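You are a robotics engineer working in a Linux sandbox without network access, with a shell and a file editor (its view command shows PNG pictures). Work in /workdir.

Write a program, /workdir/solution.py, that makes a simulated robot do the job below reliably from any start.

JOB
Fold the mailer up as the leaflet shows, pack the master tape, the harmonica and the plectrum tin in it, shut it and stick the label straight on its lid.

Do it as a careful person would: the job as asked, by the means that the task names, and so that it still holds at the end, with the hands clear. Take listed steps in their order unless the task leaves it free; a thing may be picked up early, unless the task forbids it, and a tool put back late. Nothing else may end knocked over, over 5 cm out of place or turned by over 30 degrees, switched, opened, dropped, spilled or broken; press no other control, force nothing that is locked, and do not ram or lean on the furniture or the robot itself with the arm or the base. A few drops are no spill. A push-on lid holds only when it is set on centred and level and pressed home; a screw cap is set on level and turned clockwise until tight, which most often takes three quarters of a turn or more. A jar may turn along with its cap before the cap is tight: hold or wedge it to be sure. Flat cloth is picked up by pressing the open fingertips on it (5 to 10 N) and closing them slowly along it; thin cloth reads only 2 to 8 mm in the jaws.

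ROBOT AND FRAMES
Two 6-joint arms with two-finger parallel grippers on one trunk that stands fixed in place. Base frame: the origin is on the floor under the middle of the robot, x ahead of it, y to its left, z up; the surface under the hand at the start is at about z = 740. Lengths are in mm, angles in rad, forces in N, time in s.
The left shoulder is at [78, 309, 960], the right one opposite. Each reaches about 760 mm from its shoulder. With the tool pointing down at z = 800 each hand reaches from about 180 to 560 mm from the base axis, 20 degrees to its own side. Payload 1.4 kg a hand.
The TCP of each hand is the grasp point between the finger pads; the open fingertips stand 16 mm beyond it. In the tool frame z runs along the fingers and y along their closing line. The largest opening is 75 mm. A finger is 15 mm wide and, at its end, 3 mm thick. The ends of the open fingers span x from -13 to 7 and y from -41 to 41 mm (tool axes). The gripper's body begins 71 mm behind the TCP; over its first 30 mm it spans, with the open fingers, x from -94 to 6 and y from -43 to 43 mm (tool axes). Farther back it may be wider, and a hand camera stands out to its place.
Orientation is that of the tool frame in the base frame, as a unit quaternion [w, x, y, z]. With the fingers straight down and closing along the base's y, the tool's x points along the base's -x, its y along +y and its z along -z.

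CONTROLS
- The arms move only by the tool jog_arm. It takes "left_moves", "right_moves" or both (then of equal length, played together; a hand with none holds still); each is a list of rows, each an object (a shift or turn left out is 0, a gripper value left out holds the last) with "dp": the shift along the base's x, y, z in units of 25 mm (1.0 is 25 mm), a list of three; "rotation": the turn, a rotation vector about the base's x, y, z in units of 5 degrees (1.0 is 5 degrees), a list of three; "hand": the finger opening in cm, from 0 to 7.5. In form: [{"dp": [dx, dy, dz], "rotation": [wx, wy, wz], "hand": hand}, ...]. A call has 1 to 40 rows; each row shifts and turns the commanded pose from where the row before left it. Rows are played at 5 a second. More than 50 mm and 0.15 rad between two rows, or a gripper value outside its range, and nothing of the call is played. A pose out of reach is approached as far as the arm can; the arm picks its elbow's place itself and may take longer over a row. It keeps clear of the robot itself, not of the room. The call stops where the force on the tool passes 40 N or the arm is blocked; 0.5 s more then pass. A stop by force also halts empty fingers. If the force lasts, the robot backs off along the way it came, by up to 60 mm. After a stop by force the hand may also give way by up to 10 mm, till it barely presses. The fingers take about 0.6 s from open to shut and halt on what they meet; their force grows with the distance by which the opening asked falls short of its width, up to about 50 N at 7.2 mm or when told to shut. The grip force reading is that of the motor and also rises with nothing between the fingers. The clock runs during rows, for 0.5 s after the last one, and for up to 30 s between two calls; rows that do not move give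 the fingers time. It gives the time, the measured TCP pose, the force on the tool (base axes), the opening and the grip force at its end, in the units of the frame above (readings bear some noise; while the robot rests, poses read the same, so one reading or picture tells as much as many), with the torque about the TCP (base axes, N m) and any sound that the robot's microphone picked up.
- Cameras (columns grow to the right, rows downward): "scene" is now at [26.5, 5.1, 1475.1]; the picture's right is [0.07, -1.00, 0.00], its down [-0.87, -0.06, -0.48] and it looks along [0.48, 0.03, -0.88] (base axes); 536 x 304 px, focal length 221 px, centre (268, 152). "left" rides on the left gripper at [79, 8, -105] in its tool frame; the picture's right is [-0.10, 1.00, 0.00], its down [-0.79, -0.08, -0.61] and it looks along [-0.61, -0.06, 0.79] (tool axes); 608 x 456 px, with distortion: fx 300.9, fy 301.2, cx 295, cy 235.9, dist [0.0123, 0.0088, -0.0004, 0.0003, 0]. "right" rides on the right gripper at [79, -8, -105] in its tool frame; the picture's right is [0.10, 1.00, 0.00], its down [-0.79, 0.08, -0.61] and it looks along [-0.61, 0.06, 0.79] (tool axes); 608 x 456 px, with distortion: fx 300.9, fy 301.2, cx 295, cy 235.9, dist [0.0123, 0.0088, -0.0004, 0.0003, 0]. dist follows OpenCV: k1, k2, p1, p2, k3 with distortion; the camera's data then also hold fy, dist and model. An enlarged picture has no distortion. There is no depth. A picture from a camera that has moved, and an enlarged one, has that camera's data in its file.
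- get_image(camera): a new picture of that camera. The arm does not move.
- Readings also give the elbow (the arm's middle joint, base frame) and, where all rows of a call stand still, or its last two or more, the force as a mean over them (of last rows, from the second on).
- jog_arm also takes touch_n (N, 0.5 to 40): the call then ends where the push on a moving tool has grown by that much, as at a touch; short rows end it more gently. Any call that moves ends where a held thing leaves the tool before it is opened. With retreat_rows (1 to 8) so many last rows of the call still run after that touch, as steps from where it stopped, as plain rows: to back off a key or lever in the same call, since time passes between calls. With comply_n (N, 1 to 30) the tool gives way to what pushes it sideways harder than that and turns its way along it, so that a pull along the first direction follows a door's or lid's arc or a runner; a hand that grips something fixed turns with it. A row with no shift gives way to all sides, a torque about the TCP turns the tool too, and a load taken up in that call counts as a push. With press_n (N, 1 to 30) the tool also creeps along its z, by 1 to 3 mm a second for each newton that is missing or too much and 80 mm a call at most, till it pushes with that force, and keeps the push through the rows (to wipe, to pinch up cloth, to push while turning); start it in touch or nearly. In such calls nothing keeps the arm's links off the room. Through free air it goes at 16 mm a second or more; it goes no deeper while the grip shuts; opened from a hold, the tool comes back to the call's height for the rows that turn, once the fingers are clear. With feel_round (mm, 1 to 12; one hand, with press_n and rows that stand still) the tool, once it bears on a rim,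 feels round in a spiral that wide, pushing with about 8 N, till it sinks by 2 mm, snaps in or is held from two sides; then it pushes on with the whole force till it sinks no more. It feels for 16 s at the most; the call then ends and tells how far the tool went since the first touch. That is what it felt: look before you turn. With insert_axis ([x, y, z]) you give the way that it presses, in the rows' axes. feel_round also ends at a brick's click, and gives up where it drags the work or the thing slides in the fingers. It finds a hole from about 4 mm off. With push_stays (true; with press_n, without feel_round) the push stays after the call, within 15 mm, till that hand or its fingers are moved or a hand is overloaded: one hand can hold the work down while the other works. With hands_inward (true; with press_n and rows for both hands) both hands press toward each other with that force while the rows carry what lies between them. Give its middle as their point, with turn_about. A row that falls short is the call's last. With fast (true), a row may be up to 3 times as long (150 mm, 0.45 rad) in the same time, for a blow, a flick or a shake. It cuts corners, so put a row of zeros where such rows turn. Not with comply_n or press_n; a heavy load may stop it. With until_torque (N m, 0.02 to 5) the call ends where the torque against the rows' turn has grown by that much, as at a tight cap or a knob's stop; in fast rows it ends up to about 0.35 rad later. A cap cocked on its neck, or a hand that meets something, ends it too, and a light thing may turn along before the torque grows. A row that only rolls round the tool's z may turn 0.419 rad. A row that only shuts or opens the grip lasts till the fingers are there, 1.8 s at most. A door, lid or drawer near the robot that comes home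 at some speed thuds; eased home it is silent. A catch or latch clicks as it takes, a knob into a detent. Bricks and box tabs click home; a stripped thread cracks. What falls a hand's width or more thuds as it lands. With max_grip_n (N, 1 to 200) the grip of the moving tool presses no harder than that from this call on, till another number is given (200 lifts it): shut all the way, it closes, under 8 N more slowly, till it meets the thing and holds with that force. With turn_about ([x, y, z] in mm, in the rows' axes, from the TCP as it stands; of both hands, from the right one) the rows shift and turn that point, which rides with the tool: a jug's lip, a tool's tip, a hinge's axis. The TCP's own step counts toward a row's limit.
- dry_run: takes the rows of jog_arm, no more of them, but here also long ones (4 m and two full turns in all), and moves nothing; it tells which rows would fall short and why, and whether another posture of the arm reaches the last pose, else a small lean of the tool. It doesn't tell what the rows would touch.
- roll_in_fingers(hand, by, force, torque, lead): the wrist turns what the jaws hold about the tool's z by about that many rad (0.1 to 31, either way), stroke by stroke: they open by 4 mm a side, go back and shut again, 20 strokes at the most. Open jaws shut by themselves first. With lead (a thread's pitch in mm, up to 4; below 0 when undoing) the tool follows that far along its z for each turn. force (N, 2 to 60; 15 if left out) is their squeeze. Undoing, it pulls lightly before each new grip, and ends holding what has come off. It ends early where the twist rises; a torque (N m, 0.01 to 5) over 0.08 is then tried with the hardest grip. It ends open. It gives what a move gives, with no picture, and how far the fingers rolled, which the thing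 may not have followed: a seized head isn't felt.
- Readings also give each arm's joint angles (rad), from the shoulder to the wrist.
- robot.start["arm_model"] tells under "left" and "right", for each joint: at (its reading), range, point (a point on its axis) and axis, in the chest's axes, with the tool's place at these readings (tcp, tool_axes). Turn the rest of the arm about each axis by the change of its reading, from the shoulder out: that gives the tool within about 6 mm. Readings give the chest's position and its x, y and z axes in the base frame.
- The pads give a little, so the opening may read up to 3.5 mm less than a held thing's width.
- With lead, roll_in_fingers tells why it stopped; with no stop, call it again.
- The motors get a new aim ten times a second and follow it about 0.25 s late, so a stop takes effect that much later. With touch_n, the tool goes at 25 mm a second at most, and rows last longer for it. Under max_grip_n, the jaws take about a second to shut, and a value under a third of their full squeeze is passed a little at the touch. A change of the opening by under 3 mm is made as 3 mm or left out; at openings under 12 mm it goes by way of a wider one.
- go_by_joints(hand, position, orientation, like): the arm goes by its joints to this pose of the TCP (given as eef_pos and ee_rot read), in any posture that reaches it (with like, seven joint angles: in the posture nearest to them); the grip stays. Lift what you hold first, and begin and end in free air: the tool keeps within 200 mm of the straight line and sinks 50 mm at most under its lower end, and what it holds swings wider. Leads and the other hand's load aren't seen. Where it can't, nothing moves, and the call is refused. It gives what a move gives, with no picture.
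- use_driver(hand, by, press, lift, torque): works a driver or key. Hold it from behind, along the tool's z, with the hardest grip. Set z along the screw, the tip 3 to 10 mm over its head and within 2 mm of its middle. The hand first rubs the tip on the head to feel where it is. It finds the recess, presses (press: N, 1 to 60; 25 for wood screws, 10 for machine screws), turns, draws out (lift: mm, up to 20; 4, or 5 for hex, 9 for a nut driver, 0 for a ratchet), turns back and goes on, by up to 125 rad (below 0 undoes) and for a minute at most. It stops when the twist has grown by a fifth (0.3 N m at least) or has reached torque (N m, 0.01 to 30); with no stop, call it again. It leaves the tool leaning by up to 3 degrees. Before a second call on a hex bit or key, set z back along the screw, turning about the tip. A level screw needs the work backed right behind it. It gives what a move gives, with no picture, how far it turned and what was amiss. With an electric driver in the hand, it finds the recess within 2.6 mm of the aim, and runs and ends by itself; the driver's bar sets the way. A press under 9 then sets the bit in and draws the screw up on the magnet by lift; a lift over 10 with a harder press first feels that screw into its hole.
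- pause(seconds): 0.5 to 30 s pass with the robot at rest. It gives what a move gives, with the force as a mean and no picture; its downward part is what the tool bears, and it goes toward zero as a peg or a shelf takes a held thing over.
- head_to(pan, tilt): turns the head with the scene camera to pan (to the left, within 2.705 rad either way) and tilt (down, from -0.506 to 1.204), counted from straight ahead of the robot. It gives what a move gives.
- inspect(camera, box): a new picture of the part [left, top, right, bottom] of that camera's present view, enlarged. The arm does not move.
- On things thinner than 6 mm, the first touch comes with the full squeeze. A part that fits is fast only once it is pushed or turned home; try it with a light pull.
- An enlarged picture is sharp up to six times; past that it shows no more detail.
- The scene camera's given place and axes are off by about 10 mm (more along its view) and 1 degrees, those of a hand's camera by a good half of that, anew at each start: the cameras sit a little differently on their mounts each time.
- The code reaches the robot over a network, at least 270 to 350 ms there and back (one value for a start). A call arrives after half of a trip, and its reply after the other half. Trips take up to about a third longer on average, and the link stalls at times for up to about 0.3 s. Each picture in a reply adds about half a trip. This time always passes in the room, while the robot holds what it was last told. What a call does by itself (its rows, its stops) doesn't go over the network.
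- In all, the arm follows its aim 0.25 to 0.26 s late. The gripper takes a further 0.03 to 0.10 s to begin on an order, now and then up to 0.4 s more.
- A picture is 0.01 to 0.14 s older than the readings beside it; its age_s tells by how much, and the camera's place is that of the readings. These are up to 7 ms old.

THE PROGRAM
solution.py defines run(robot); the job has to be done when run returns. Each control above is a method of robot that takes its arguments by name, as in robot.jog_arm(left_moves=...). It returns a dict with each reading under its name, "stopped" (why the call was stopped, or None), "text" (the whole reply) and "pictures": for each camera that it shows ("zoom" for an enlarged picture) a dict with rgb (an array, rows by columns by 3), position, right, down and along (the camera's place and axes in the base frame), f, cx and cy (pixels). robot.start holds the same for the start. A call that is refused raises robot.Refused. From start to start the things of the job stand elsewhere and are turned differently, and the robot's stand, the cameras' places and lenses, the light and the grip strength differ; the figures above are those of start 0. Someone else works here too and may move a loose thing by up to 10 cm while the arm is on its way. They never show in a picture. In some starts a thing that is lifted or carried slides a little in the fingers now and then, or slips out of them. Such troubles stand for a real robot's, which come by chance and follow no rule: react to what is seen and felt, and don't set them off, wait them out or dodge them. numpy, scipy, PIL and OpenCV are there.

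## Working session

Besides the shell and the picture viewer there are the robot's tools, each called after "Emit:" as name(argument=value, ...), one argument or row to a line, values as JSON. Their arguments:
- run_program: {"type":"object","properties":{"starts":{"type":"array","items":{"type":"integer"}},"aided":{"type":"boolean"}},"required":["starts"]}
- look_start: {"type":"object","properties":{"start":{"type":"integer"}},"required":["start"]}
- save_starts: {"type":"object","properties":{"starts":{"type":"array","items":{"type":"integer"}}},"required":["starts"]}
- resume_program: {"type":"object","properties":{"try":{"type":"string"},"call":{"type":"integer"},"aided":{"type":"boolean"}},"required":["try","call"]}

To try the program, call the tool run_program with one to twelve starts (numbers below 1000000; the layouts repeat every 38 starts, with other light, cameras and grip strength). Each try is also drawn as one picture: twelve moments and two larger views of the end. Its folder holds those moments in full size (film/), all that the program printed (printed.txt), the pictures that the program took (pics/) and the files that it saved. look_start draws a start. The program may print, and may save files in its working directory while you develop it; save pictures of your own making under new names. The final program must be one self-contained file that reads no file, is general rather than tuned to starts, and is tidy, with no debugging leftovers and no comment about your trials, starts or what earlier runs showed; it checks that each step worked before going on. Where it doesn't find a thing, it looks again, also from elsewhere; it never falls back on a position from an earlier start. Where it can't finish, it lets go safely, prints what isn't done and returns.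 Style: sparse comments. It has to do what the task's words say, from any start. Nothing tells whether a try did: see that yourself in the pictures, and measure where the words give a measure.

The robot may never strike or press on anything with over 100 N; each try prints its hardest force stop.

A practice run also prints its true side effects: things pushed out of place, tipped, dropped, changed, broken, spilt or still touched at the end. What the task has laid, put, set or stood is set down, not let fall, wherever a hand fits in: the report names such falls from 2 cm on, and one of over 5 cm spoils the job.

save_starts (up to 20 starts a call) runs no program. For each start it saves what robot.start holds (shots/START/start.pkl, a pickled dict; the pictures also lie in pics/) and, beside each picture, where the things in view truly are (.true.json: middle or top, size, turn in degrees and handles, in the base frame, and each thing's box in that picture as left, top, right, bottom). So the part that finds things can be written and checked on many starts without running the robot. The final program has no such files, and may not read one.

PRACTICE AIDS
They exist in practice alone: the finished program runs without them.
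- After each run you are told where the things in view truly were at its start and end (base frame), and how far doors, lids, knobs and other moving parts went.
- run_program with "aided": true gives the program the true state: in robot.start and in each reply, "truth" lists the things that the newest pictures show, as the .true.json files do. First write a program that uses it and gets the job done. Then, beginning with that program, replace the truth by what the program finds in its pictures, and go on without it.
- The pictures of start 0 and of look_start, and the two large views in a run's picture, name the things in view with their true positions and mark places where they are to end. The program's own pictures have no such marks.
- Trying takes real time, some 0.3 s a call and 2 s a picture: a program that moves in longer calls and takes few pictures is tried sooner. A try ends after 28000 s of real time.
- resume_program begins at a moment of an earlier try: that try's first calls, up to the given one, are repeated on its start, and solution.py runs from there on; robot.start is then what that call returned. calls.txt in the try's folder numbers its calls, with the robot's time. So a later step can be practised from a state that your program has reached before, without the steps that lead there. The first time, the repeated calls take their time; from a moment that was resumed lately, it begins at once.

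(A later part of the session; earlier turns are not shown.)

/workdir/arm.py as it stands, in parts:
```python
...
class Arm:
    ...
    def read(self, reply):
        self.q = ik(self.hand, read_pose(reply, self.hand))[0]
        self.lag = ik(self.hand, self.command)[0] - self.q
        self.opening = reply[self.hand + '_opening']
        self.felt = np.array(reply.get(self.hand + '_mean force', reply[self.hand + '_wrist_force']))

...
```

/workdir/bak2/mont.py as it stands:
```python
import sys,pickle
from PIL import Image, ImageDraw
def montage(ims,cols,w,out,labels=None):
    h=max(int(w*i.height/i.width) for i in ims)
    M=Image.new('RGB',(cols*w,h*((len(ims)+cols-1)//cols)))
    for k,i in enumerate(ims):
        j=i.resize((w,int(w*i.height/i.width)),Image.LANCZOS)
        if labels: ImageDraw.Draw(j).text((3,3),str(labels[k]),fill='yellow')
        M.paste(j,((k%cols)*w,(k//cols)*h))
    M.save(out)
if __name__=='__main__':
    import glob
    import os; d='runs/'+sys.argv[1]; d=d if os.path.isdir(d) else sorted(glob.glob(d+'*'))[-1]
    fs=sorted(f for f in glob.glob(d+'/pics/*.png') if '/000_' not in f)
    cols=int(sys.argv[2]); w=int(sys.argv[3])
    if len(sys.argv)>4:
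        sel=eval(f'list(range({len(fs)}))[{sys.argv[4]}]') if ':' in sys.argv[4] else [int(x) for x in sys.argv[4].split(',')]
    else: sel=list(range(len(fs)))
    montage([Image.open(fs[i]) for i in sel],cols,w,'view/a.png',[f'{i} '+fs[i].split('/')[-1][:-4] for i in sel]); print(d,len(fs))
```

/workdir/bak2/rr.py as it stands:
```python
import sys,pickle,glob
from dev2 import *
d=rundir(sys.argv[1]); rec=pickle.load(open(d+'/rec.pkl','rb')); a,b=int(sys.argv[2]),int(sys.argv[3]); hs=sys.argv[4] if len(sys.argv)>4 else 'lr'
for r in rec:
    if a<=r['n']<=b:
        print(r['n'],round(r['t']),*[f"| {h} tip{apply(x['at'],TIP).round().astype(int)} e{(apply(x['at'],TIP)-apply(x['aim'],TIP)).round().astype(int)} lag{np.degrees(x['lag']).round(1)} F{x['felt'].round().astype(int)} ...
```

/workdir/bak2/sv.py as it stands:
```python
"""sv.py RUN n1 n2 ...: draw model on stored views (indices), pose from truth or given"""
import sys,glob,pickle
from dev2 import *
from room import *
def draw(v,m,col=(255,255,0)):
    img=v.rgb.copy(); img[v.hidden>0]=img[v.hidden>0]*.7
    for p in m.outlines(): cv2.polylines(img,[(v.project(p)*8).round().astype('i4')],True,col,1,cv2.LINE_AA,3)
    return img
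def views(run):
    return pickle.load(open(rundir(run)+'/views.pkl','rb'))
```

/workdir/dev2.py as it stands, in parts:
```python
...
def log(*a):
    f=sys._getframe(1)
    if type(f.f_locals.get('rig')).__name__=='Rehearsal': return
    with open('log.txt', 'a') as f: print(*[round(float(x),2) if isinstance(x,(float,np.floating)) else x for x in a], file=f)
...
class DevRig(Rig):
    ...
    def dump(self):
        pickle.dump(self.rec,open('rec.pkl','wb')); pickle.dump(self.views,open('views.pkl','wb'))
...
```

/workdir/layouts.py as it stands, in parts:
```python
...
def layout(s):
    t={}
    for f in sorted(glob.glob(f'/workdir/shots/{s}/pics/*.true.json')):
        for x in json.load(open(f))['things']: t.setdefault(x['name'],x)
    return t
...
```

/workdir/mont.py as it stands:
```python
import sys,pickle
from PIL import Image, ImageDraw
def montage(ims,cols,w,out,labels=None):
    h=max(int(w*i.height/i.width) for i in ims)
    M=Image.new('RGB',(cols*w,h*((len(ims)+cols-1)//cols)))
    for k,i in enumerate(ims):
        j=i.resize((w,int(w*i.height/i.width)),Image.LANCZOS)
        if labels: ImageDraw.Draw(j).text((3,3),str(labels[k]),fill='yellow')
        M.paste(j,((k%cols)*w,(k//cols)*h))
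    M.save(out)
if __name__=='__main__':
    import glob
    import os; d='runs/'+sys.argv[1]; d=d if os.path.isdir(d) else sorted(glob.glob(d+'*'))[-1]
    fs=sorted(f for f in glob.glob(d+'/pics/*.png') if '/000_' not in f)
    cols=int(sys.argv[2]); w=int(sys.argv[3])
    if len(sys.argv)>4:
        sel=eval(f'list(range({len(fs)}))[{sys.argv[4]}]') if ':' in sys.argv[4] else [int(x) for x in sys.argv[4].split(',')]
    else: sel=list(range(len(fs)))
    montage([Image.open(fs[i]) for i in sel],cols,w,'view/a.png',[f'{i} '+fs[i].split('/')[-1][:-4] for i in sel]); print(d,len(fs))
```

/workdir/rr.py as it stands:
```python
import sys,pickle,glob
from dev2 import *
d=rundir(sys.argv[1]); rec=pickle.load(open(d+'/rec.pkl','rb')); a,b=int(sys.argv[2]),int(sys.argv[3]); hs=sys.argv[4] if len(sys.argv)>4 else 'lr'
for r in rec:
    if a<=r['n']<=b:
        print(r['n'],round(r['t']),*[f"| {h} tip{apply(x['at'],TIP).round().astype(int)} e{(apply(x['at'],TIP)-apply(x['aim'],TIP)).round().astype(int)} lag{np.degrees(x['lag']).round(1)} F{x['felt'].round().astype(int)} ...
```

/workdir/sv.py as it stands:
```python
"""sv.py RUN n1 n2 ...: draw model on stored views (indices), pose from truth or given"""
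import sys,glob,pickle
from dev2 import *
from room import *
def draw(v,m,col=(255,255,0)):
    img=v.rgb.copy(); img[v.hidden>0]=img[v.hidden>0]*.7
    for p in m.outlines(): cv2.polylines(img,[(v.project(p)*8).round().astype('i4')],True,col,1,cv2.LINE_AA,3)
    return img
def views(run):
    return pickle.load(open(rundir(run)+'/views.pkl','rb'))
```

```bash
cd /workdir; grep -n 'CHECKPOINT\|TIGHT\|TEXT\|STOPPED' runs/076_start14/log.txt | cut -c1-160 | head -20; python3 rr.py 076_start14 178 196 r | cut -c1-250;  python3 rr.py 076_start9 184 194 r | cut -c1-250
```

```text
53:CHECKPOINT look call 56 t 99.0
92:CHECKPOINT back call 122 t 268.6
107:  TIGHT 150 hands 24 joint margins [34.  67.6]
116:CHECKPOINT front call 158 t 364.8
178 420 | r tip[ 288 -263  939] e[-2 -3 -1] lag[ 0.4 -1.3  0.9 -0.4 -0.5  0.7] F[2 0 0] p[0 0 0]
179 423 | r tip[ 288 -263  939] e[-2 -3 -1] lag[ 0.5 -1.4  0.9 -0.5 -0.5  1. ] F[2 0 0] p[0 0 0]
180 426 | r tip[315 -24 782] e[-6 -4 -1] lag[ 0.5  1.4 -0.6 -1.   1.1  1.5] F[0 0 2] p[0 0 0]
181 428 | r tip[319  26 759] e[-1 -1  1] lag[ 0.4  1.1 -1.3 -0.2  1.1  0.7] F[-1 -2  2] p[0 0 0]
182 436 | r tip[346 104 761] e[-11   2   3] lag[ 0.7  1.6 -1.2  2.3 -1.3 -0.7] F[-1 -2  2] p[-2  1  0]
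183 439 | r tip[382   4 772] e[-1 -2  0] lag[-0.3 -1.3 -1.6  1.8 -1.1 -1.1] F[ 0  0 -2] p[0 0 0]
184 441 | r tip[487   5 787] e[-4  2  2] lag[ 0.2  2.  -2.4  2.1  1.2 -1.5] F[-2  0  1] p[0 0 0]
185 443 | r tip[480  44 760] e[ 1 -4  1] lag[ 0.7  1.8 -0.3 -0.2  0.7  0.7] F[ 0 -1  1] p[0 0 0]
186 450 | r tip[446 112 766] e[7 1 7] lag[ 0.3  1.1 -1.7 -1.1  0.8  0.5] F[-2 -3  2] p[2 1 0]
187 454 | r tip[433   8 774] e[ 0 -2  0] lag[-0.2 -1.4  0.1  1.3 -0.9 -1. ] F[ 2  2 -2] p[0 0 0]
188 456 | r tip[493  40 779] e[-3 -1  1] lag[ 0.5  1.7 -2.1 -0.3  1.4 -1.2] F[-3 -1  3] p[0 0 0]
189 461 | r tip[460  87 787] e[ 7 -4 -3] lag[ 1.7 -1.4  0.1  2.4 -3.6  0.1] F[ 7  0 -2] p[-3  0  0]
190 463 | r tip[473  92 788] e[-1 -2  2] lag[-0.3  1.8 -2.1  1.9 -0.7 -0.9] F[-3 -2  2] p[0 0 0]
191 465 | r tip[482  38 790] e[-1 -1  4] lag[-0.1 -1.5  0.3  1.7  2.1 -0.9] F[ 3  2 -2] p[0 0 0]
192 472 | r tip[288  82 820] e[-5 -2  0] lag[-0.5  1.7 -0.1  0.8  1.1  0.8] F[0 0 0] p[0 0 0]
193 478 | r tip[333  87 797] e[-5 -3  1] lag[-1.3  1.5 -1.5 -2.4  1.3 -1.6] F[-5 -3  1] p[2 0 0]
194 480 | r tip[296  82 821] e[-1 -2 -1] lag[ 0.4 -1.3 -1.4  0.8  1.   0.5] F[ 1  0 -1] p[0 0 0]
195 486 | r tip[408 -90 809] e[-4 -4 -1] lag[-0.1  2.1 -2.8  1.3  0.8 -0.6] F[-4 -1 -1] p[0 0 0]
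196 487 | r tip[408 -91 755] e[-3 -4  0] lag[-0.1  1.9 -0.9 -0.2 -0.7 -0.4] F[0 0 1] p[0 0 0]
184 434 | r tip[ 406 -153  772] e[2 1 0] lag[-0.5 -1.4 -0.8  2.  -1.2 -1.3] F[-1  1 -1] p[0 0 0]
185 437 | r tip[ 512 -173  785] e[1 1 1] lag[ 0.3  1.  -0.7  1.   1.1 -1.2] F[-4  0  1] p[0 0 0]
186 439 | r tip[ 508 -130  758] e[ 3 -2 -2] lag[ 0.6 -2.2  1.4 -1.3  0.8  0.9] F[ 3 -1 -2] p[0 0 0]
187 447 | r tip[486 -60 763] e[ 9 -2  5] lag[ 0.7  0.6  0.7 -2.   1.4  0.9] F[-1 -2  2] p[2 1 0]
188 450 | r tip[ 459 -160  773] e[ 4 -3 -1] lag[-0.  -2.  -0.4  1.3 -1.  -1.3] F[-2  0 -2] p[0 0 0]
189 452 | r tip[ 521 -136  779] e[0 2 1] lag[ 0.2  1.1 -0.6 -1.3  1.2 -1. ] F[-2  1  2] p[0 0 0]
190 458 | r tip[492 -82 788] e[ 4  0 -2] lag[ 0.9 -1.4  1.7  0.7 -2.1  0.5] F[ 5 -2 -3] p[-3  0  0]
191 460 | r tip[511 -81 791] e[1 1 5] lag[-0.5  1.5 -0.2 -0.4 -0.4 -0.6] F[-3  0  2] p[0 0 0]
192 462 | r tip[ 509 -136  789] e[1 1 3] lag[-0.4 -1.9  1.7 -0.2  1.8 -0.5] F[ 2  0 -2] p[0 0 0]
193 469 | r tip[331 -61 820] e[2 1 0] lag[ 0.8  0.6  1.1 -1.   1.2 -0.7] F[1 0 0] p[0 0 0]
194 474 | r tip[371 -64 796] e[-3 -2 -1] lag[-0.8  1.  -1.4 -2.1  1.  -1.5] F[-6 -2  2] p[2 0 0]
```

```bash
cd /workdir; grep -v '^travel\|^sight\|^fingers' runs/076_start30/log.txt | cut -c1-200 | head -64
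```

```text
== look
head [-2.7 17.8 -1.   0.3  0.6 -0.9  0.6 -0.4  0.2] 405 428
table [ 180. -620.] [940. 680.] leaflet 670.0
find tray [ 379.7 -312.4  748. ] 111.72 0.72 0.98 [None, None]
find label [397.4 351.7 815. ] 60.39 0.9 1.0 [[396.0, 359.0, 815.0], -120.0]
arm left 9 12.87 [ 6.  -7.8  0.9  0.1 -0.6 -0.2  0.5 -0.6 -0.1  0.   1.8 -0.   0.3 -4.4 -1.3  0.2 -0.3 -0.3]
locate [326.9  37.1] -76.97 {} moved [-0.   0.3 -0. ] sd [1.8 1.7 0.2] 372 375
   truth [325.0, 42.0, 741.0] -77.0 
  TIGHT 54 hands 519 joint margins [7.4 3.1]
arm right 9 24.74 [-11.5  -3.2   5.3   0.3  -1.2  -0.3   0.5  -0.1  -0.6  -3.9   1.8   0.4  -2.9   4.4   1.2   0.5  -0.3   0.4]
locate [327.   37.2] -76.96 {} moved [-0.1  0.1  0. ] sd [1.8 1.7 0.2] 373 376
   truth [325.0, 42.0, 741.0] -77.0 
CHECKPOINT look call 55 t 99.7
== back
place 595 [408.  71.] 179.0 room 0.83
spots 6 13 [-50   0   2] [85 85  2] 21.38 13.52 112.35
  TIGHT 56 hands 435 joint margins [45.5  3. ]
locate [327.3  36.8] -76.98 {} moved [ 0.4  0.2 -0. ] sd [1.1 1.  0.2] 546 560
locate [338.5  34.5] -123.07 {} moved [0.9 3.9 1.9] sd [3.  2.2 0.8] 38 1035
locate [339.1  29.5] -92.48 {} moved [-2.2  3.2  0.5] sd [1.1 1.1 0.1] 1056 1065
   truth [337.0, 34.0, 742.0] -92.0 topR=1.1
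spots 6 11 [-50   0   2] [85 85  2] 14.71 15.18 138.55
locate [337.9  29.1] -92.45 {} moved [ 0.5 -1.2  0. ] sd [1.1 1.  0.2] 545 571
locate [359.4  83.9] -136.12 {} moved [-1.5 -7.   4.6] sd [2.4 2.  0.5] 102 1049
locate [357.1  44.1] -112.13 {} moved [-3.1  3.5  0.6] sd [1.1 1.1 0.1] 1075 1088
   truth [355.0, 49.0, 741.0] -112.0 front=0.3 topR=0.4
spots 6 9 [-50   0   2] [85 85  2] 15.67 17.96 129.31
locate [356.2  43.9] -112.05 {} moved [ 0.5 -0.9  0.1] sd [1.1 1.  0.2] 592 602
locate [406.1  89.2] -156.3 {} moved [-19.3 -11.2   1.7] sd [2.1 2.  0.6] 86 1142
locate [359.2  42. ] -115.2 {} moved [-1.1  1.5 -1.2] sd [1.1 1.1 0.1] 1099 1107
   truth [357.0, 47.0, 741.0] -115.0 front=0.3 topR=0.3
spots 6 9 [-85 -85   2] [ 30 255   2] 0.88 5.24 248.83
locate [359.2  41.6] -115.21 {} moved [ 0.4  0.1 -0. ] sd [1.1 1.  0.1] 635 659
locate [395. 105.] -160.17 {} moved [-15.4  -0.9  -1.1] sd [2.4 2.  0.7] 100 1084
locate [336.   62.8] -133.19 {} moved [-6.3  1.1 -2.1] sd [1.2 1.2 0.2] 973 996
   truth [334.0, 68.0, 742.0] -133.0 innerL=0.2 topL=0.3
spots 6 7 [50  0  2] [ 35 160   2] 20.2 15.17 98.57
locate [334.5  62.4] -133.07 {} moved [ 1.2 -0.9  0.1] sd [1.2 1.1 0.2] 401 411
locate [374.2 100.9] -172.8 {} moved [ 7.8 -6.7  1.4] sd [2.6 1.8 0.7] 102 1001
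locate [348.   91.5] -151.12 {} moved [-5.4  1.4 -1. ] sd [1.3 1.2 0.2] 975 1015
   truth [345.0, 97.0, 742.0] -151.0 front=0.3 fearL=0.3 bearR=0.3 fearR=0.2 wingR=0.3 tuck=0.3
spots 5 5 [50  0  2] [ 35 160   2] 21.48 17.76 132.86
locate [346.9  91.4] -150.99 {} moved [ 1.  -0.4  0.1] sd [1.1 1.  0.2] 456 478
locate [378.4  79.6] -163.29 {} moved [29.8 -8.1 17.7] sd [1.3 1.1 0.2] 1025 1057
   truth [376.0, 86.0, 742.0] -163.0 front=0.3 fearL=0.3 bearR=0.5 fearR=0.3 wingR=0.4 tuck=0.6
spots 3 3 [-50   0   2] [ 80 185   2] 11.79 11.59 182.7
locate [377.3  79.7] -163.23 {} moved [ 1.  -0.4  0.1] sd [1.1 1.1 0.2] 624 633
locate [397.2  75. ] -173.37 {} moved [10.8 -3.8  7.6] sd [1.3 1.1 0.2] 1023 1043
   truth [395.0, 81.0, 741.0] -173.0 front=0.3 fearL=0.3 fearR=0.3 tuck=0.4
place 1 [397.2  75. ] -173.37 room 0.89
locate [396.4  75.5] -173.29 {} moved [ 0.8 -0.7  0.1] sd [1.3 1.  0.2] 566 603
under 8.53 4.24 -19.39 front=0.2 fearL=0.3 bearR=0.5 fearR=0.3 tuck=0.3
under 8.07 4.26 -19.48 front=0.2 fearL=0.3 bearR=0.5 fearR=0.3 tuck=0.3
under 4.97 3.84 -18.58 front=0.2 fearL=0.3 bearR=0.4 fearR=0.3 tuck=0.3
under 4.45 3.31 -16.47 front=0.2 fearL=0.3 bearR=0.4 fearR=0.3 tuck=0.2
under 4.61 3.35 -22.49 front=0.2 fearL=0.4 bearR=0.4 fearR=0.3 tuck=0.2
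under -0.56 3.27 -3.65 front=0.2 fearL=0.4 bearR=0.4 fearR=0.2 tuck=0.2
sweep (63, 200, 5, 72, 15, 1) front=0.2 bearL=0.5 fearL=0.4 bearR=0.4 fearR=0.2 tuck=0.2
  TIGHT 220 hands 26 joint margins [32. 59.]
sweep (141, 60, 5, 42, 15, 10) front=0.2 bearL=0.5 fearL=0.3 bearR=0.4 fearR=0.2
sweep (40, 140, 5, 55, 15, 0) front=0.2 bearL=0.5 fearL=0.3 wingL=0.6 bearR=0.4 fearR=0.2
locate [397.7  76.1] -173.32 {'back': 81, 'lid': -1} moved [-0.6 -1.   0.1] sd [1.6 1.3 0.2 5.  7. ] 475 974
locate [397.3  75.9] -173.4 {'back': 0, 'lid': 0} moved [-0.2 -0.9 -0. ] sd [1.3 1.1 0.2 0.7 1. ] 1007 1042
   truth [396.0, 82.0, 741.0] -173.0 front=0.2 fearL=0.3 fearR=0.2
```

View /workdir/runs/076_start30/film.png

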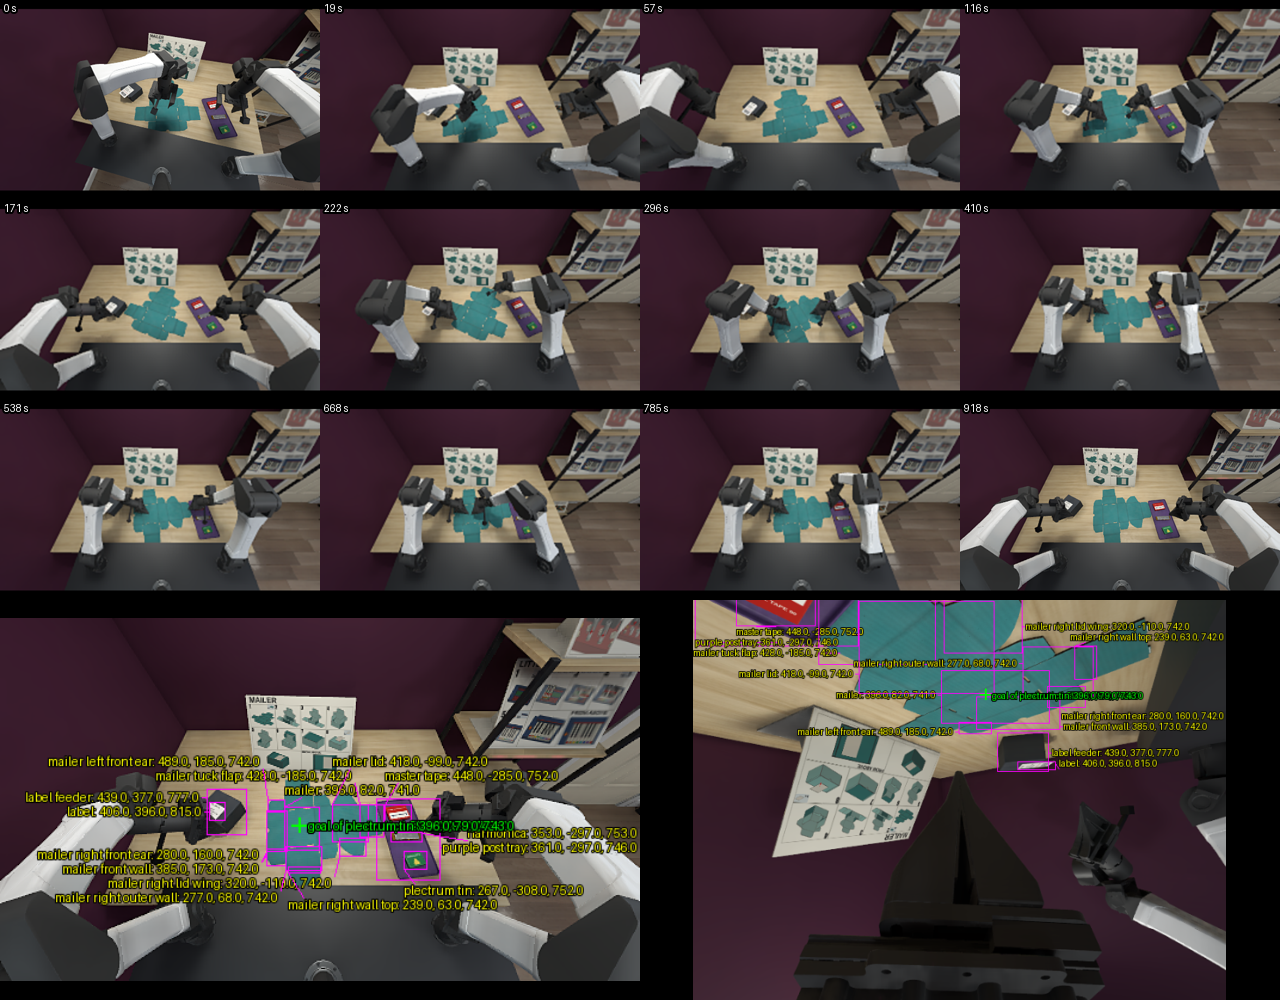

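```bash
cd /workdir; cat p1.py p3.py layouts.py; cat o1.txt o2.txt | cut -c1-200 | head -50
```

```text
from c3 import *
import time,sys
import room, plan, cal, task, lid, pack, label, job
from job import *
for mod in (room, cal, task, lid, pack, label, job): mod.log=lambda *a:0
plan.log=print
def scene(s):
    g,v=start_view(s); survey(g,v); t=layout(s); g.truth={}
    if len(g.things['leaflet'])<2000: g.things['leaflet']=np.vstack([g.things['leaflet'],filled(block((800,801),(-200,200),(740,1100)))])
    a=np.array(t['master tape']['centre']); h=np.array(t['harmonica']['centre'])
    p=t.get('purple post tray'); note_tray(g,level(*p['centre'][:2],p['yaw']-90*(p['size'][0]>200),748) if p else level(*h[:2],np.degrees(np.arctan2(*(a-h)[1::-1]))+90,748))
    note_label(g,level(*t['label']['centre'][:2],t['label']['yaw'],815))
    return g,Mailer(level(*t['mailer']['centre'][:2],t['mailer']['yaw'])),t
FULL=lambda n:{k+n:90 for k in ('outer','top','inner','fear','bear')}
if __name__=='__main__':
  for s in map(int,sys.argv[1:]):
    g,m,t=scene(s); t0=time.time(); o=[]
    plan.log=lambda *a:o.append(f'{a[2].round().astype(int)} {a[3]:.0f} r{a[5]:.0f}' if a[0]=='place' else f'({a[1]}/{a[2]} {a[5]:.0f} {a[6]:.0f} {a[7]:.0f})')
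    goal,_=place_for(g,m,places(408,71,179),fold_back_wall); worst=99; tree=cKDTree(obstacles(g))
    for _ in range(9):
        if gap(goal,m.T)[0]<1 and gap(goal,m.T)[1]<1: break
        path=slide_path(g,m,goal); end,poses=press_spots(g,m,path)
        for T in path[:len(poses[g.left])-1]: m.T=T; worst=min(worst,tree.query(m.cloud())[0].min())
    o.append(f'w{worst:.0f}')
    print(s,' | '.join(o),'%.0fs'%(time.time()-t0),flush=True)
from p1 import *
import pack
plan.log=lambda *a:0
for s in map(int,sys.argv[1:]):
    g,m,t=scene(s); t0=time.time(); o=[]
    def note(T,r): o.append(f'{T[:2,3].round().astype(int)} {yaw_of(T):.0f} r{r:.0f}'); m.T=T
    m.angles=dict(back=82); note(*place_for(g,m,places(408,31,179),fold_front_wall))
    m.angles=dict(back=67,front=82); note(*place_for(g,m,places(430,-3,-91),right_work))
    m.angles=dict(back=87,front=87,**FULL('R')); note(*place_for(g,m,places(433,-93,-92),left_work,fold_right_flaps,fold_left_wing,shut_mailer))
    m.angles.update(FULL('L'))
    for th in (TAPE,HARMONICA,TIN):
        if th.name not in t: o.append('-'); continue
        T=level(*t[th.name]['centre'][:2],t[th.name]['yaw'],752); r,T=facing(g,cKDTree(round_tray(g,m)),th,T); o[-1]+=f' {r:.0f}'
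    pickle.dump(m,open(f'/tmp/m{s}.pkl','wb'))
    m.angles.update(lid=90,tuck=90,wingL=90,wingR=90); label.log=lambda *a:o.append(f'label {a[3]} r{a[4]:.0f}'); plan_label(g,m)
    print(s,' | '.join(o),'%.0fs'%(time.time()-t0),flush=True)
from dev2 import *
import json,glob
def layout(s):
    t={}
    for f in sorted(glob.glob(f'/workdir/shots/{s}/pics/*.true.json')):
        for x in json.load(open(f))['things']: t.setdefault(x['name'],x)
    return t
def rect(t):
    a,b=t['size'][0]/2,t['size'][1]/2
    return apply(level(*t['centre'][:2],t['yaw']),[(a,b,0),(-a,b,0),(-a,-b,0),(a,-b,0)])
if __name__=='__main__':
    tiles=[]
    for s in range(38):
        t=layout(s); st=pickle.load(open(f'shots/{s}/start.pkl','rb')); v=View(st['pictures']['scene'])
        k=5.5; Y,X=np.meshgrid(700-k*np.arange(236),1000-k*np.arange(180))
        uv=v.project(np.stack([X,Y,0*X+740],-1)).astype('f4')
        im=cv2.remap(v.rgb,uv[...,0],uv[...,1],cv2.INTER_LINEAR)
        px=lambda p:np.round(np.c_[(700-p[:,1])/k,(1000-p[:,0])/k]).astype(np.int32)
        for n in('label feeder','purple post tray'):
            if n in t: cv2.polylines(im,[px(rect(t[n]))],True,(255,255,0))
        for n,P in panel_poses({}).items():
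            cv2.polylines(im,[px(apply(level(390,0,-90)@P,[(x,y,0) for x,y in PANELS[n][3]]))],True,(255,0,0))
        cv2.putText(im,f"{s} {t['mailer']['yaw']:.0f}" if 'mailer' in t else str(s),(2,14),0,.5,(255,255,255),1)
        tiles.append(im)
    tiles+=[tiles[0]*0]*2
    cv2.imwrite('view/a.png',np.vstack([np.hstack(tiles[i:i+8]) for i in range(0,40,8)])[...,::-1])
0 [408  31] 179 r25 | [415  57] -81 r25 | [388 -73] -92 r25 11 25 25 | label (25, 25) r11 14s
2 [408  31] 179 r25 | [430  77] -91 r25 | [403 -53] -92 r25 25 25 25 | label (25, 25) r7 9s
4 [408  31] 179 r25 | [430 117] -91 r25 | [403 -53] -92 r25 25 25 10 | label (15, 25) r11 13s
6 [408  31] 179 r25 | [430  37] -91 r25 | [403 -53] -92 r25 25 25 1 | label (45, 25) r11 8s
8 [408  -9] 179 r25 | [415  17] -91 r25 | [388 -93] -102 r25 -7 25 25 | label (25, 35) r13 16s
10 [408 -49] 174 r25 | [430 -63] -91 r25 | [ 388 -113] -92 r9 25 25 25 | label (25, 25) r11 23s
12 [423  31] 179 r25 | [430  37] -91 r25 | [418 -33] -92 r24 -176 -54 1 | label (25, 25) r11 10s
14 [408  31] 179 r25 | [385 157] -81 r23 | [418 -13] -92 r25 1 25 13 | label (25, 20) r7 15s
16 [408 -29] 179 r25 | [415  -3] -91 r25 | [388 -93] -92 r20 25 25 25 | label (35, 25) r11 18s
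18 [408  11] 179 r25 | [430  -3] -91 r1 | [388 -93] -102 r25 14 12 25 | label (25, 35) r13 17s
20 [408  31] 179 r25 | [430  -3] -91 r25 | [403 -53] -92 r25 4 25 25 | label (25, 25) r11 10s
22 [408  31] 179 r25 | [430  -3] -91 r25 | [403 -53] -92 r25 -100 -52 25 | label (25, 25) r11 10s
24 [408  31] 179 r25 | [430  17] -91 r25 | [388 -73] -92 r25 25 24 1 | label (25, 25) r11 13s
26 [408  31] 179 r25 | [430  57] -91 r25 | [403 -53] -92 r25 25 25 | - | label (25, 25) r11 10s
28 [408  31] 179 r25 | [475 137] -91 r17 | [418   7] -92 r25 -11 25 23 | label (25, 25) r11 15s
30 [408  11] 179 r25 | [385  57] -86 r8 | [388 -93] -102 r25 3 25 25 | label (25, 25) r10 14s
32 [408 -69] 174 r25 | [430 -63] -91 r25 | [ 388 -113] -92 r5 6 25 25 | label (25, 25) r11 23s
34 [408  31] 179 r25 | [430 117] -91 r25 | [403 -53] -92 r25 2 25 25 | label (25, 25) r11 14s
36 [408  31] 179 r25 | [430  37] -91 r25 | [403 -53] -92 r25 25 25 23 | label (25, 25) r10 8s
1 [408  31] 179 r25 | [430  37] -91 r25 | [403 -53] -92 r25 25 25 -17 | label (25, 25) r11 10s
3 [408  31] 179 r25 | [445 137] -91 r19 | [418 -13] -92 r25 1 25 1 | label (35, 25) r11 11s
5 [408  31] 179 r25 | [430  77] -91 r25 | [403 -53] -92 r25 25 25 25 | label (25, 25) r11 10s
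7 [408  31] 179 r25 | [430 137] -91 r25 | [403 -53] -92 r25 5 11 25 | label (25, 25) r11 14s
9 [408  31] 179 r25 | [430  -3] -91 r25 | [403 -53] -92 r25 25 25 22 | label (35, 25) r10 8s
11 [408  -9] 179 r25 | [445  17] -91 r9 | [403 -93] -102 r15 25 15 25 | label (25, 25) r11 15s
13 [408 -29] 179 r25 | [430 -23] -91 r25 | [ 388 -113] -102 r14 25 25 22 | label (25, 35) r13 20s
15 [408 -29] 179 r25 | [430 -23] -91 r25 | [388 -93] -92 r16 25 25 25 | label (25, 25) r11 23s
17 [408  31] 179 r25 | [400  97] -86 r25 | [403 -53] -92 r25 25 18 25 | label (25, 25) r11 12s
19 [408  31] 179 r25 | [445 117] -91 r25 | [403 -53] -92 r25 25 25 25 | label (45, 25) r11 9s
21 [408  11] 179 r24 | [430  17] -91 r25 | [388 -93] -102 r25 16 25 8 | label (25, 25) r10 16s
23 [408 -29] 174 r25 | [400  -3] -86 r25 | [ 388 -113] -102 r13 2 25 25 | label (25, 35) r13 22s
25 [393 -49] -171 r25 | [415  -3] -91 r25 | [418 -73] -92 r1 25 25 -12 | label (25, 25) r11 24s
27 [408  11] 179 r25 | [415  17] -86 r23 | [388 -93] -102 r25 25 25 3 | label (25, 25) r10 14s
29 [408 -49] 179 r25 | [430 -23] -96 r25 | [ 388 -113] -102 r14 -33 25 25 | label (25, 35) r13 20s
31 [408  31] 179 r25 | [415 137] -81 r22 | [418 -33] -92 r24 25 25 25 | label (25, 25) r11 13s
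33 [408 -69] 174 r25 | [430 -63] -91 r24 | [418 -73] -92 r1 -99 25 25 | label (25, 25) r11 22s
35 [408 -69] 179 r25 | [430 -63] -91 r25 | [ 388 -113] -92 r5 4 25 25 | label (35, 25) r11 22s
37 [408 -29] 179 r25 | [430 -23] -91 r25 | [388 -93] -92 r20 25 25 25 | label (25, 25) r11 20s
```

```bash
cd /workdir; python3 layouts.py; python3 - <<'E'
from layouts import *
for s in (10,11,13,18,23,25,29,30,32,33,35):
    t=layout(s); f=t['label feeder']; p=t.get('purple post tray')
    print(s,'feeder',f['centre'][:2],f['yaw'],'label',t['label']['centre'][:2],'tray',p and (p['centre'][:2],p['yaw']),'harm',t['harmonica']['centre'][:2])
E
```

```text
Traceback (most recent call last):
  File "<stdin>", line 3, in <module>
KeyError: 'label feeder'
```

View /workdir/view/a.png

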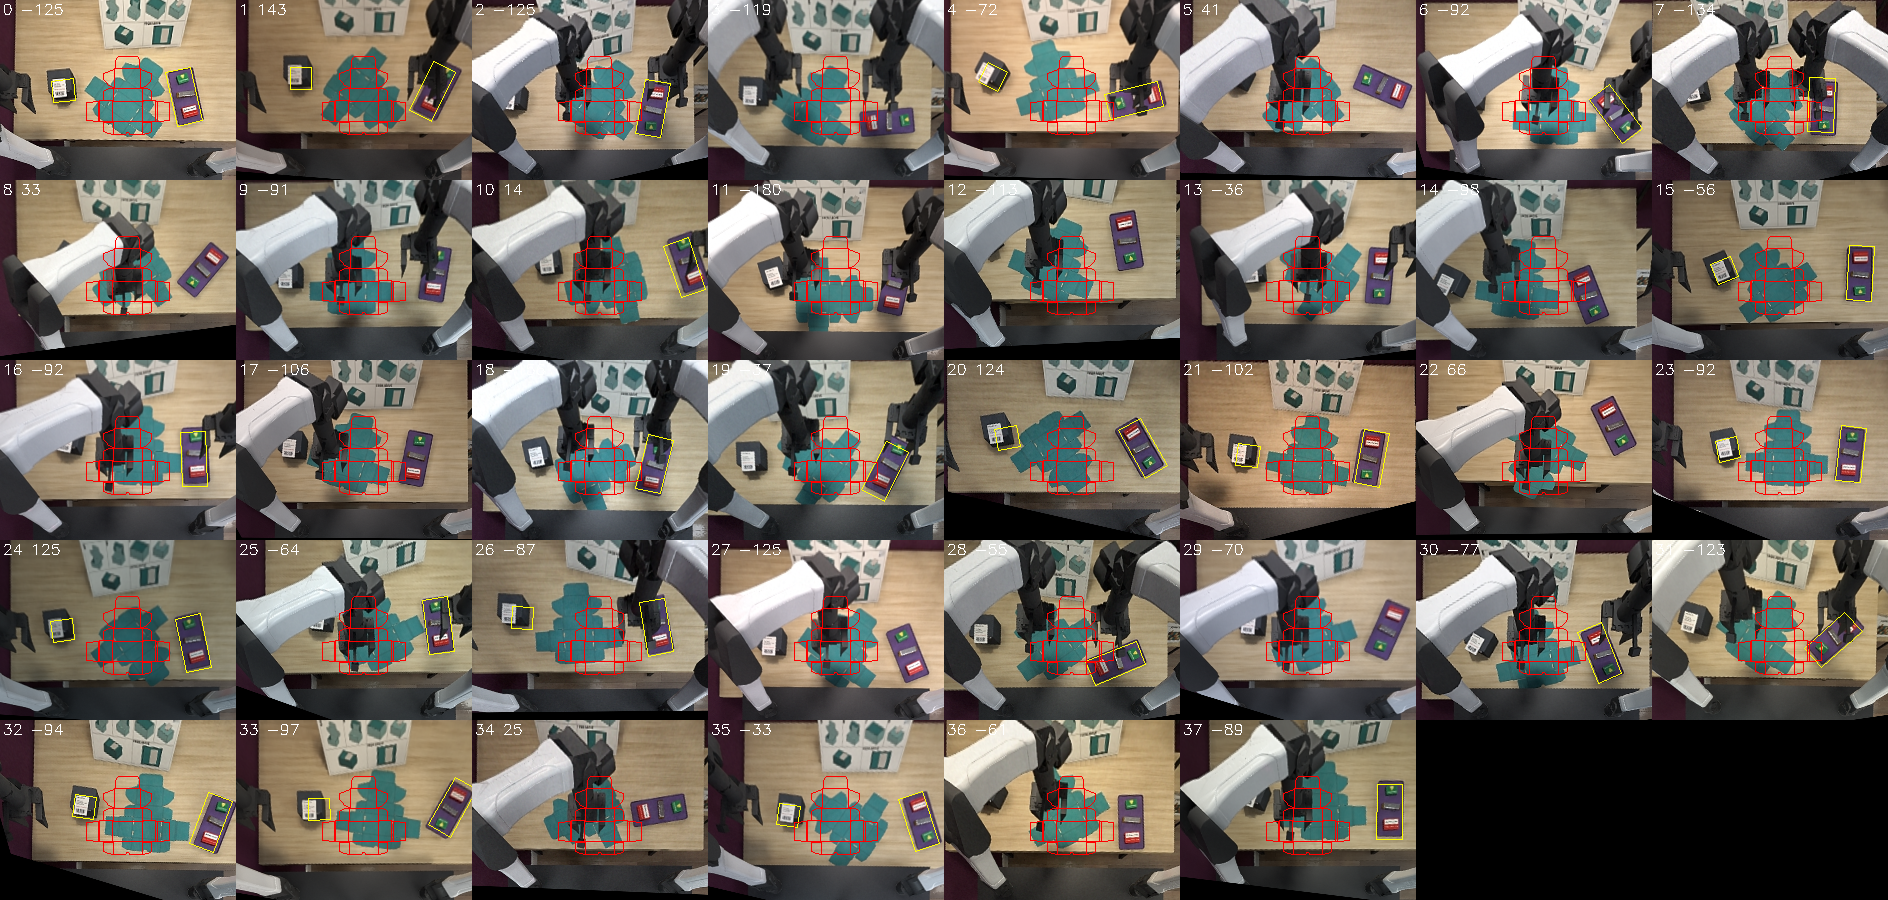

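```bash
cd /workdir; for d in runs/076_*; do python3 - $d <<'E'
import sys,re
L=open(sys.argv[1]+'/log.txt').read().split('== front')[0].split('== back')[1].split('\n')
out=[];cur=None
def P(l):
    m=re.match(r'locate \[\s*([-\d.]+)\s+([-\d.]+)\s*\] ([-\d.]+)',l); return [float(x) for x in m.groups()]
i=0
while i<len(L):
    if L[i].startswith('spots'):
        sp=re.sub(r'\s+',' ',L[i]); locs=[]
        j=i+1
        while j<len(L) and not L[j].startswith(('   truth','spots')):
            if L[j].startswith('locate'): locs.append(P(L[j]))
            j+=1
        if len(locs)>1:
            a,b=locs[0],locs[-1]; n=int(sp.split()[1])
            out.append(f"{n}:{re.findall(r'\[.*\]',sp)[0].replace(' 2]',']')} @{a[0]:.0f},{a[1]:.0f},{a[2]:.0f} d{(b[2]-a[2]+180)%360-180:.0f}/{((b[0]-a[0])**2+(b[1]-a[1])**2)**.5:.0f}")
    i+=1
print(sys.argv[1][9:],' | '.join(out))
E
done; python3 rr.py 076_start30 56 66 | cut -c1-250
```

```text
start0 6:[ 35 -85] [ 80 185] @422,23,-125 d-34/88 | 3:[ 35 -85] [ 30 255] @367,91,-159 d-13/17
start12 6:[-190 0] [ 80 185] @467,107,-112 d-41/37 | 5:[-85 -85] [ 30 255] @430,107,-153 d-23/19
start14 6:[-35 -85] [ 80 185] @366,141,-97 d-37/37 | 5:[ 35 -85] [ 30 255] @362,177,-134 d-28/30 | 4:[-190 0] [ 30 255] @376,204,-162 d-21/7
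start18 4:[50 0] [ 80 185] @380,91,-157 d-12/40 | 2:[135 0] [ 80 185] @419,94,-169 d-5/12
start21 6:[-50 0] [85 85] @408,-17,-102 d-33/56 | 6:[ 85 -85] [ 30 255] @419,37,-134 d-32/31 | 2:[ 85 -85] [-30 255] @431,66,-166 d-4/7
start25 6:[-135 0] [135 0] @444,-100,-64 d-39/60 | 5:[-85 -85] [85 85] @400,-60,-103 d-35/38 | 5:[-35 -85] [-30 255] @378,-28,-138 d-31/45 | 3:[ 35 -85] [-80 185] @380,17,-169 d-9/12
start3 6:[-50 0] [ 80 185] @365,128,-121 d-31/50 | 3:[ 85 -85] [ 30 255] @410,152,-152 d-15/19 | 1:[ 85 -85] [ 30 255] @429,159,-167 d-3/5 | 2:[135 0] [-30 255] @434,162,-170 d-5/9
start30 6:[-50 0] [85 85] @327,37,-77 d-16/14 | 6:[-50 0] [85 85] @338,29,-92 d-20/24 | 6:[-50 0] [85 85] @356,44,-112 d-3/4 | 6:[-85 -85] [ 30 255] @359,42,-115 d-18/31 | 6:[50 0] [ 35 160] @334,62,-133 d-18/32 | 5:[50 0] [ 35 160] @347,91,-151 d-12/34 | 3:[-50 0] [ 80 185] @377,80,-163 d-10/20
start33 6:[-35 -85] [ 80 185] @434,-93,-96 d-40/64 | 6:[ 85 -85] [ 80 185] @417,-33,-136 d-33/40 | 2:[ 85 -85] [-30 255] @416,7,-169 d-6/6
start9 2:[-85 -85] [190 0] @398,63,-90 d-12/12 | 6:[-35 -85] [ 80 185] @390,70,-102 d-30/24 | 6:[-35 -85] [ 80 185] @410,82,-132 d-33/9 | 3:[ 85 -85] [-30 255] @416,74,-164 d-13/11
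56 110 | l tip[313  88 812] e[-3  2  0] lag[ 0.4  1.5 -0.1 -0.8 -1.3  0.6] F[1 0 0] p[0 0 0] | r tip[ 247 -421  986] e[-2 -1  2] lag[-0.  -0.7  1.   0.1 -0.5 -0.4] F[ 2  0 -1] p[0 0 0]
57 115 | l tip[313  87 812] e[-2  1  0] lag[ 0.4  1.4 -0.1 -0.4 -1.1  0.5] F[1 1 1] p[0 0 0] | r tip[426 -27 812] e[-3  0  0] lag[ 0.3  1.3  0.3 -0.9 -0.7  0.8] F[1 0 1] p[0 0 0]
61 119 | l tip[312  87 757] e[-4  2  1] lag[ 0.4  1.2  0.4 -1.9 -0.9 -0. ] F[0 0 1] p[0 0 0] | r tip[426 -28 755] e[-3 -1 -1] lag[-0.   1.2  0.4 -1.6  0.8  0.5] F[0 0 0] p[0 0 0]
62 121 | l tip[316  87 742] e[0 1 0] lag[ 0.4  3.   0.6 -0.3  6.6 -1.5] F[ 1  2 10] p[  0   0 -11] | r tip[429 -28 741] e[ 0 -2 -1] lag[-0.4  4.1  0.9  6.8  5.1 -2. ] F[-3  0 12] p[  0   0 -11]
63 125 | l tip[356  81 741] e[-8  3 -1] lag[-1.2  2.9 -0.4 -4.7 12.2 -0.7] F[-6  2 14] p[  5   0 -11] | r tip[363 -86 741] e[ 6 -5 -1] lag[ 1.6  2.7  2.9  9.9  2.6 -2.6] F[ 6 -1  9] p[ -5   0 -11]
64 128 | l tip[366  77 812] e[ 1 -1  0] lag[-0.3 -1.2 -1.   1.5  0.4  0.2] F[ 0 -1 -2] p[0 0 0] | r tip[358 -80 814] e[1 1 2] lag[ 0.1 -0.9 -1.2  1.5 -0.9  0.3] F[ 0  0 -2] p[0 0 0]
65 132 | l tip[289 263 940] e[-1  3  0] lag[ 0.1 -0.4  0.7  0.4 -1.2 -0.3] F[1 0 0] p[0 0 0] | r tip[357 -81 814] e[0 0 2] lag[ 0.2 -0.9 -1.1  0.7 -0.8  0.5] F[ 0  0 -1] p[0 0 0]
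66 136 | l tip[289 262 940] e[-1  2  0] lag[ 0.  -0.2  0.5  0.3 -1.1 -0.2] F[2 0 0] p[0 0 0] | r tip[ 291 -261  940] e[ 1 -1  0] lag[-0.3 -0.7  0.7  0.9 -1.  -0.8] F[2 0 0] p[0 0 0]
```

```bash
cd /workdir; for d in runs/074_start20 runs/074_start5 runs/076_start{0,12,14,18,21}; do grep -h '^squeezed\|^latch' $d/log.txt 2>/dev/null | python3 -c "
import sys,re
out=[];n=0
for l in sys.stdin:
    a=dict(re.findall(r'(\w+)=([-\d.]+)',l)); w=l.split()
    if w[0]=='squeezed':
        s='L' if 'outerL' in a and float(a['outerL'])>50 else 'R'
        out.append(f\"\n  {s}:\"); n=0
    if w[0]=='latch':
        out.append(f\" {float(a.get('top'+s,0)):.0f}\"+(f\"(b{a.get('back')} f{a.get('front')})\" if n%6==0 else '')); n+=1
if out: print('$d'[5:],''.join(out)[:700])
"; done
```

```text
074_start20 
  R: 70(b82.2 f82.2) 72 75 75 76 79 80(b83.1 f83.1)
  L: 82(bNone fNone)
074_start5 
  R: 65(b81.7 f81.8) 67 69 69 70 72 73(b82.4 f82.4) 73 76 77 80
  L: 83(bNone fNone)
076_start0 
  R: 66(b81.8 f81.9) 68 70 70 70 72 75(b82.5 f82.6) 76 76 80
  L: 82(bNone fNone)
076_start12 
  R: 69(b82.1 f82.1) 71 73 75 76 78 80(b83.1 f83.1)
  L: 81(bNone fNone)
076_start14 
  R: 58(b80.5 f84.2) 60 63 64 65 66 66(b81.8 f84.2) 66 67 68 69 69 61(b81.0 f84.1) 63 66 66 66 67 68(b81.9 f84.1) 68 68 69 70 70 62(b81.1 f83.9) 64 66 66 66 68 69(b82.0 f83.9) 70 69 69 71 71
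076_start18 
  R: 67(b82.0 f82.0) 70 71 72 73 76 78(b82.8 f82.8) 79 80
  L: 82(bNone fNone)
076_start21 
  R: 71(b82.2 f84.7) 77 80
  L: 69(bNone fNone) 69 69 69 74 80
```

```bash
cd /workdir; cat d5.py; cat > b1.py <<'E'
"""collect views of items: hand views at the tray, head zooms of the tray, head zooms of the box"""
from sv import *
out=[]
for d in sorted(glob.glob('runs/07[4-9]_*')+glob.glob('runs/08*')):
    try: V=pickle.load(open(d+'/views.pkl','rb'))
    except Exception: continue
    for i,v in enumerate(V):
        t=v['truth']
        if 'master tape' not in t or 'mailer left wall top' not in t or t['mailer left wall top'].get('now',0)<70: continue
        if v['cam']=='right' and v['arms'][1][1]>70 and v['arms'][1][0][2,3]<860: out.append(('hand',d[5:],i,v))
print(len(out)); pickle.dump(out,open('/tmp/items.pkl','wb'))
from PIL import Image
from mont import montage
montage([Image.fromarray(o[3]['rgb']) for o in out[::2]][:30],6,300,'view/a.png',[f'{2*k} {o[1]} {o[2]}' for k,o in enumerate(out[::2])])
E
python3 b1.py
```

```text
from sv import *
ims=[]
pal=np.array([(200,170,120),(128,128,128),(0,128,128),(0,200,0),(128,0,200),(100,0,60),(255,0,0),(255,255,0),(140,70,0),(0,0,0),(255,255,255)],'u1')
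for run,k in (('076_start0',0),('076_start21',0),('076_start12',-1)):
    V=[v for v in views(run) if v['cam']=='right' and v['arms'][1][1]>70 and v['n']>200 and v['arms'][1][0][2,3]<860]
    v=load_view(V[k]); print(run,len(V),v.wood)
    ims.append(np.vstack([v.rgb[:330,60:540],pal[v.colours][:330,60:540]*(1-v.hidden[:330,60:540,None]*.4)]).astype('u1'))
cv2.imwrite('view/a.png',np.hstack(ims)[...,::-1])
33
```

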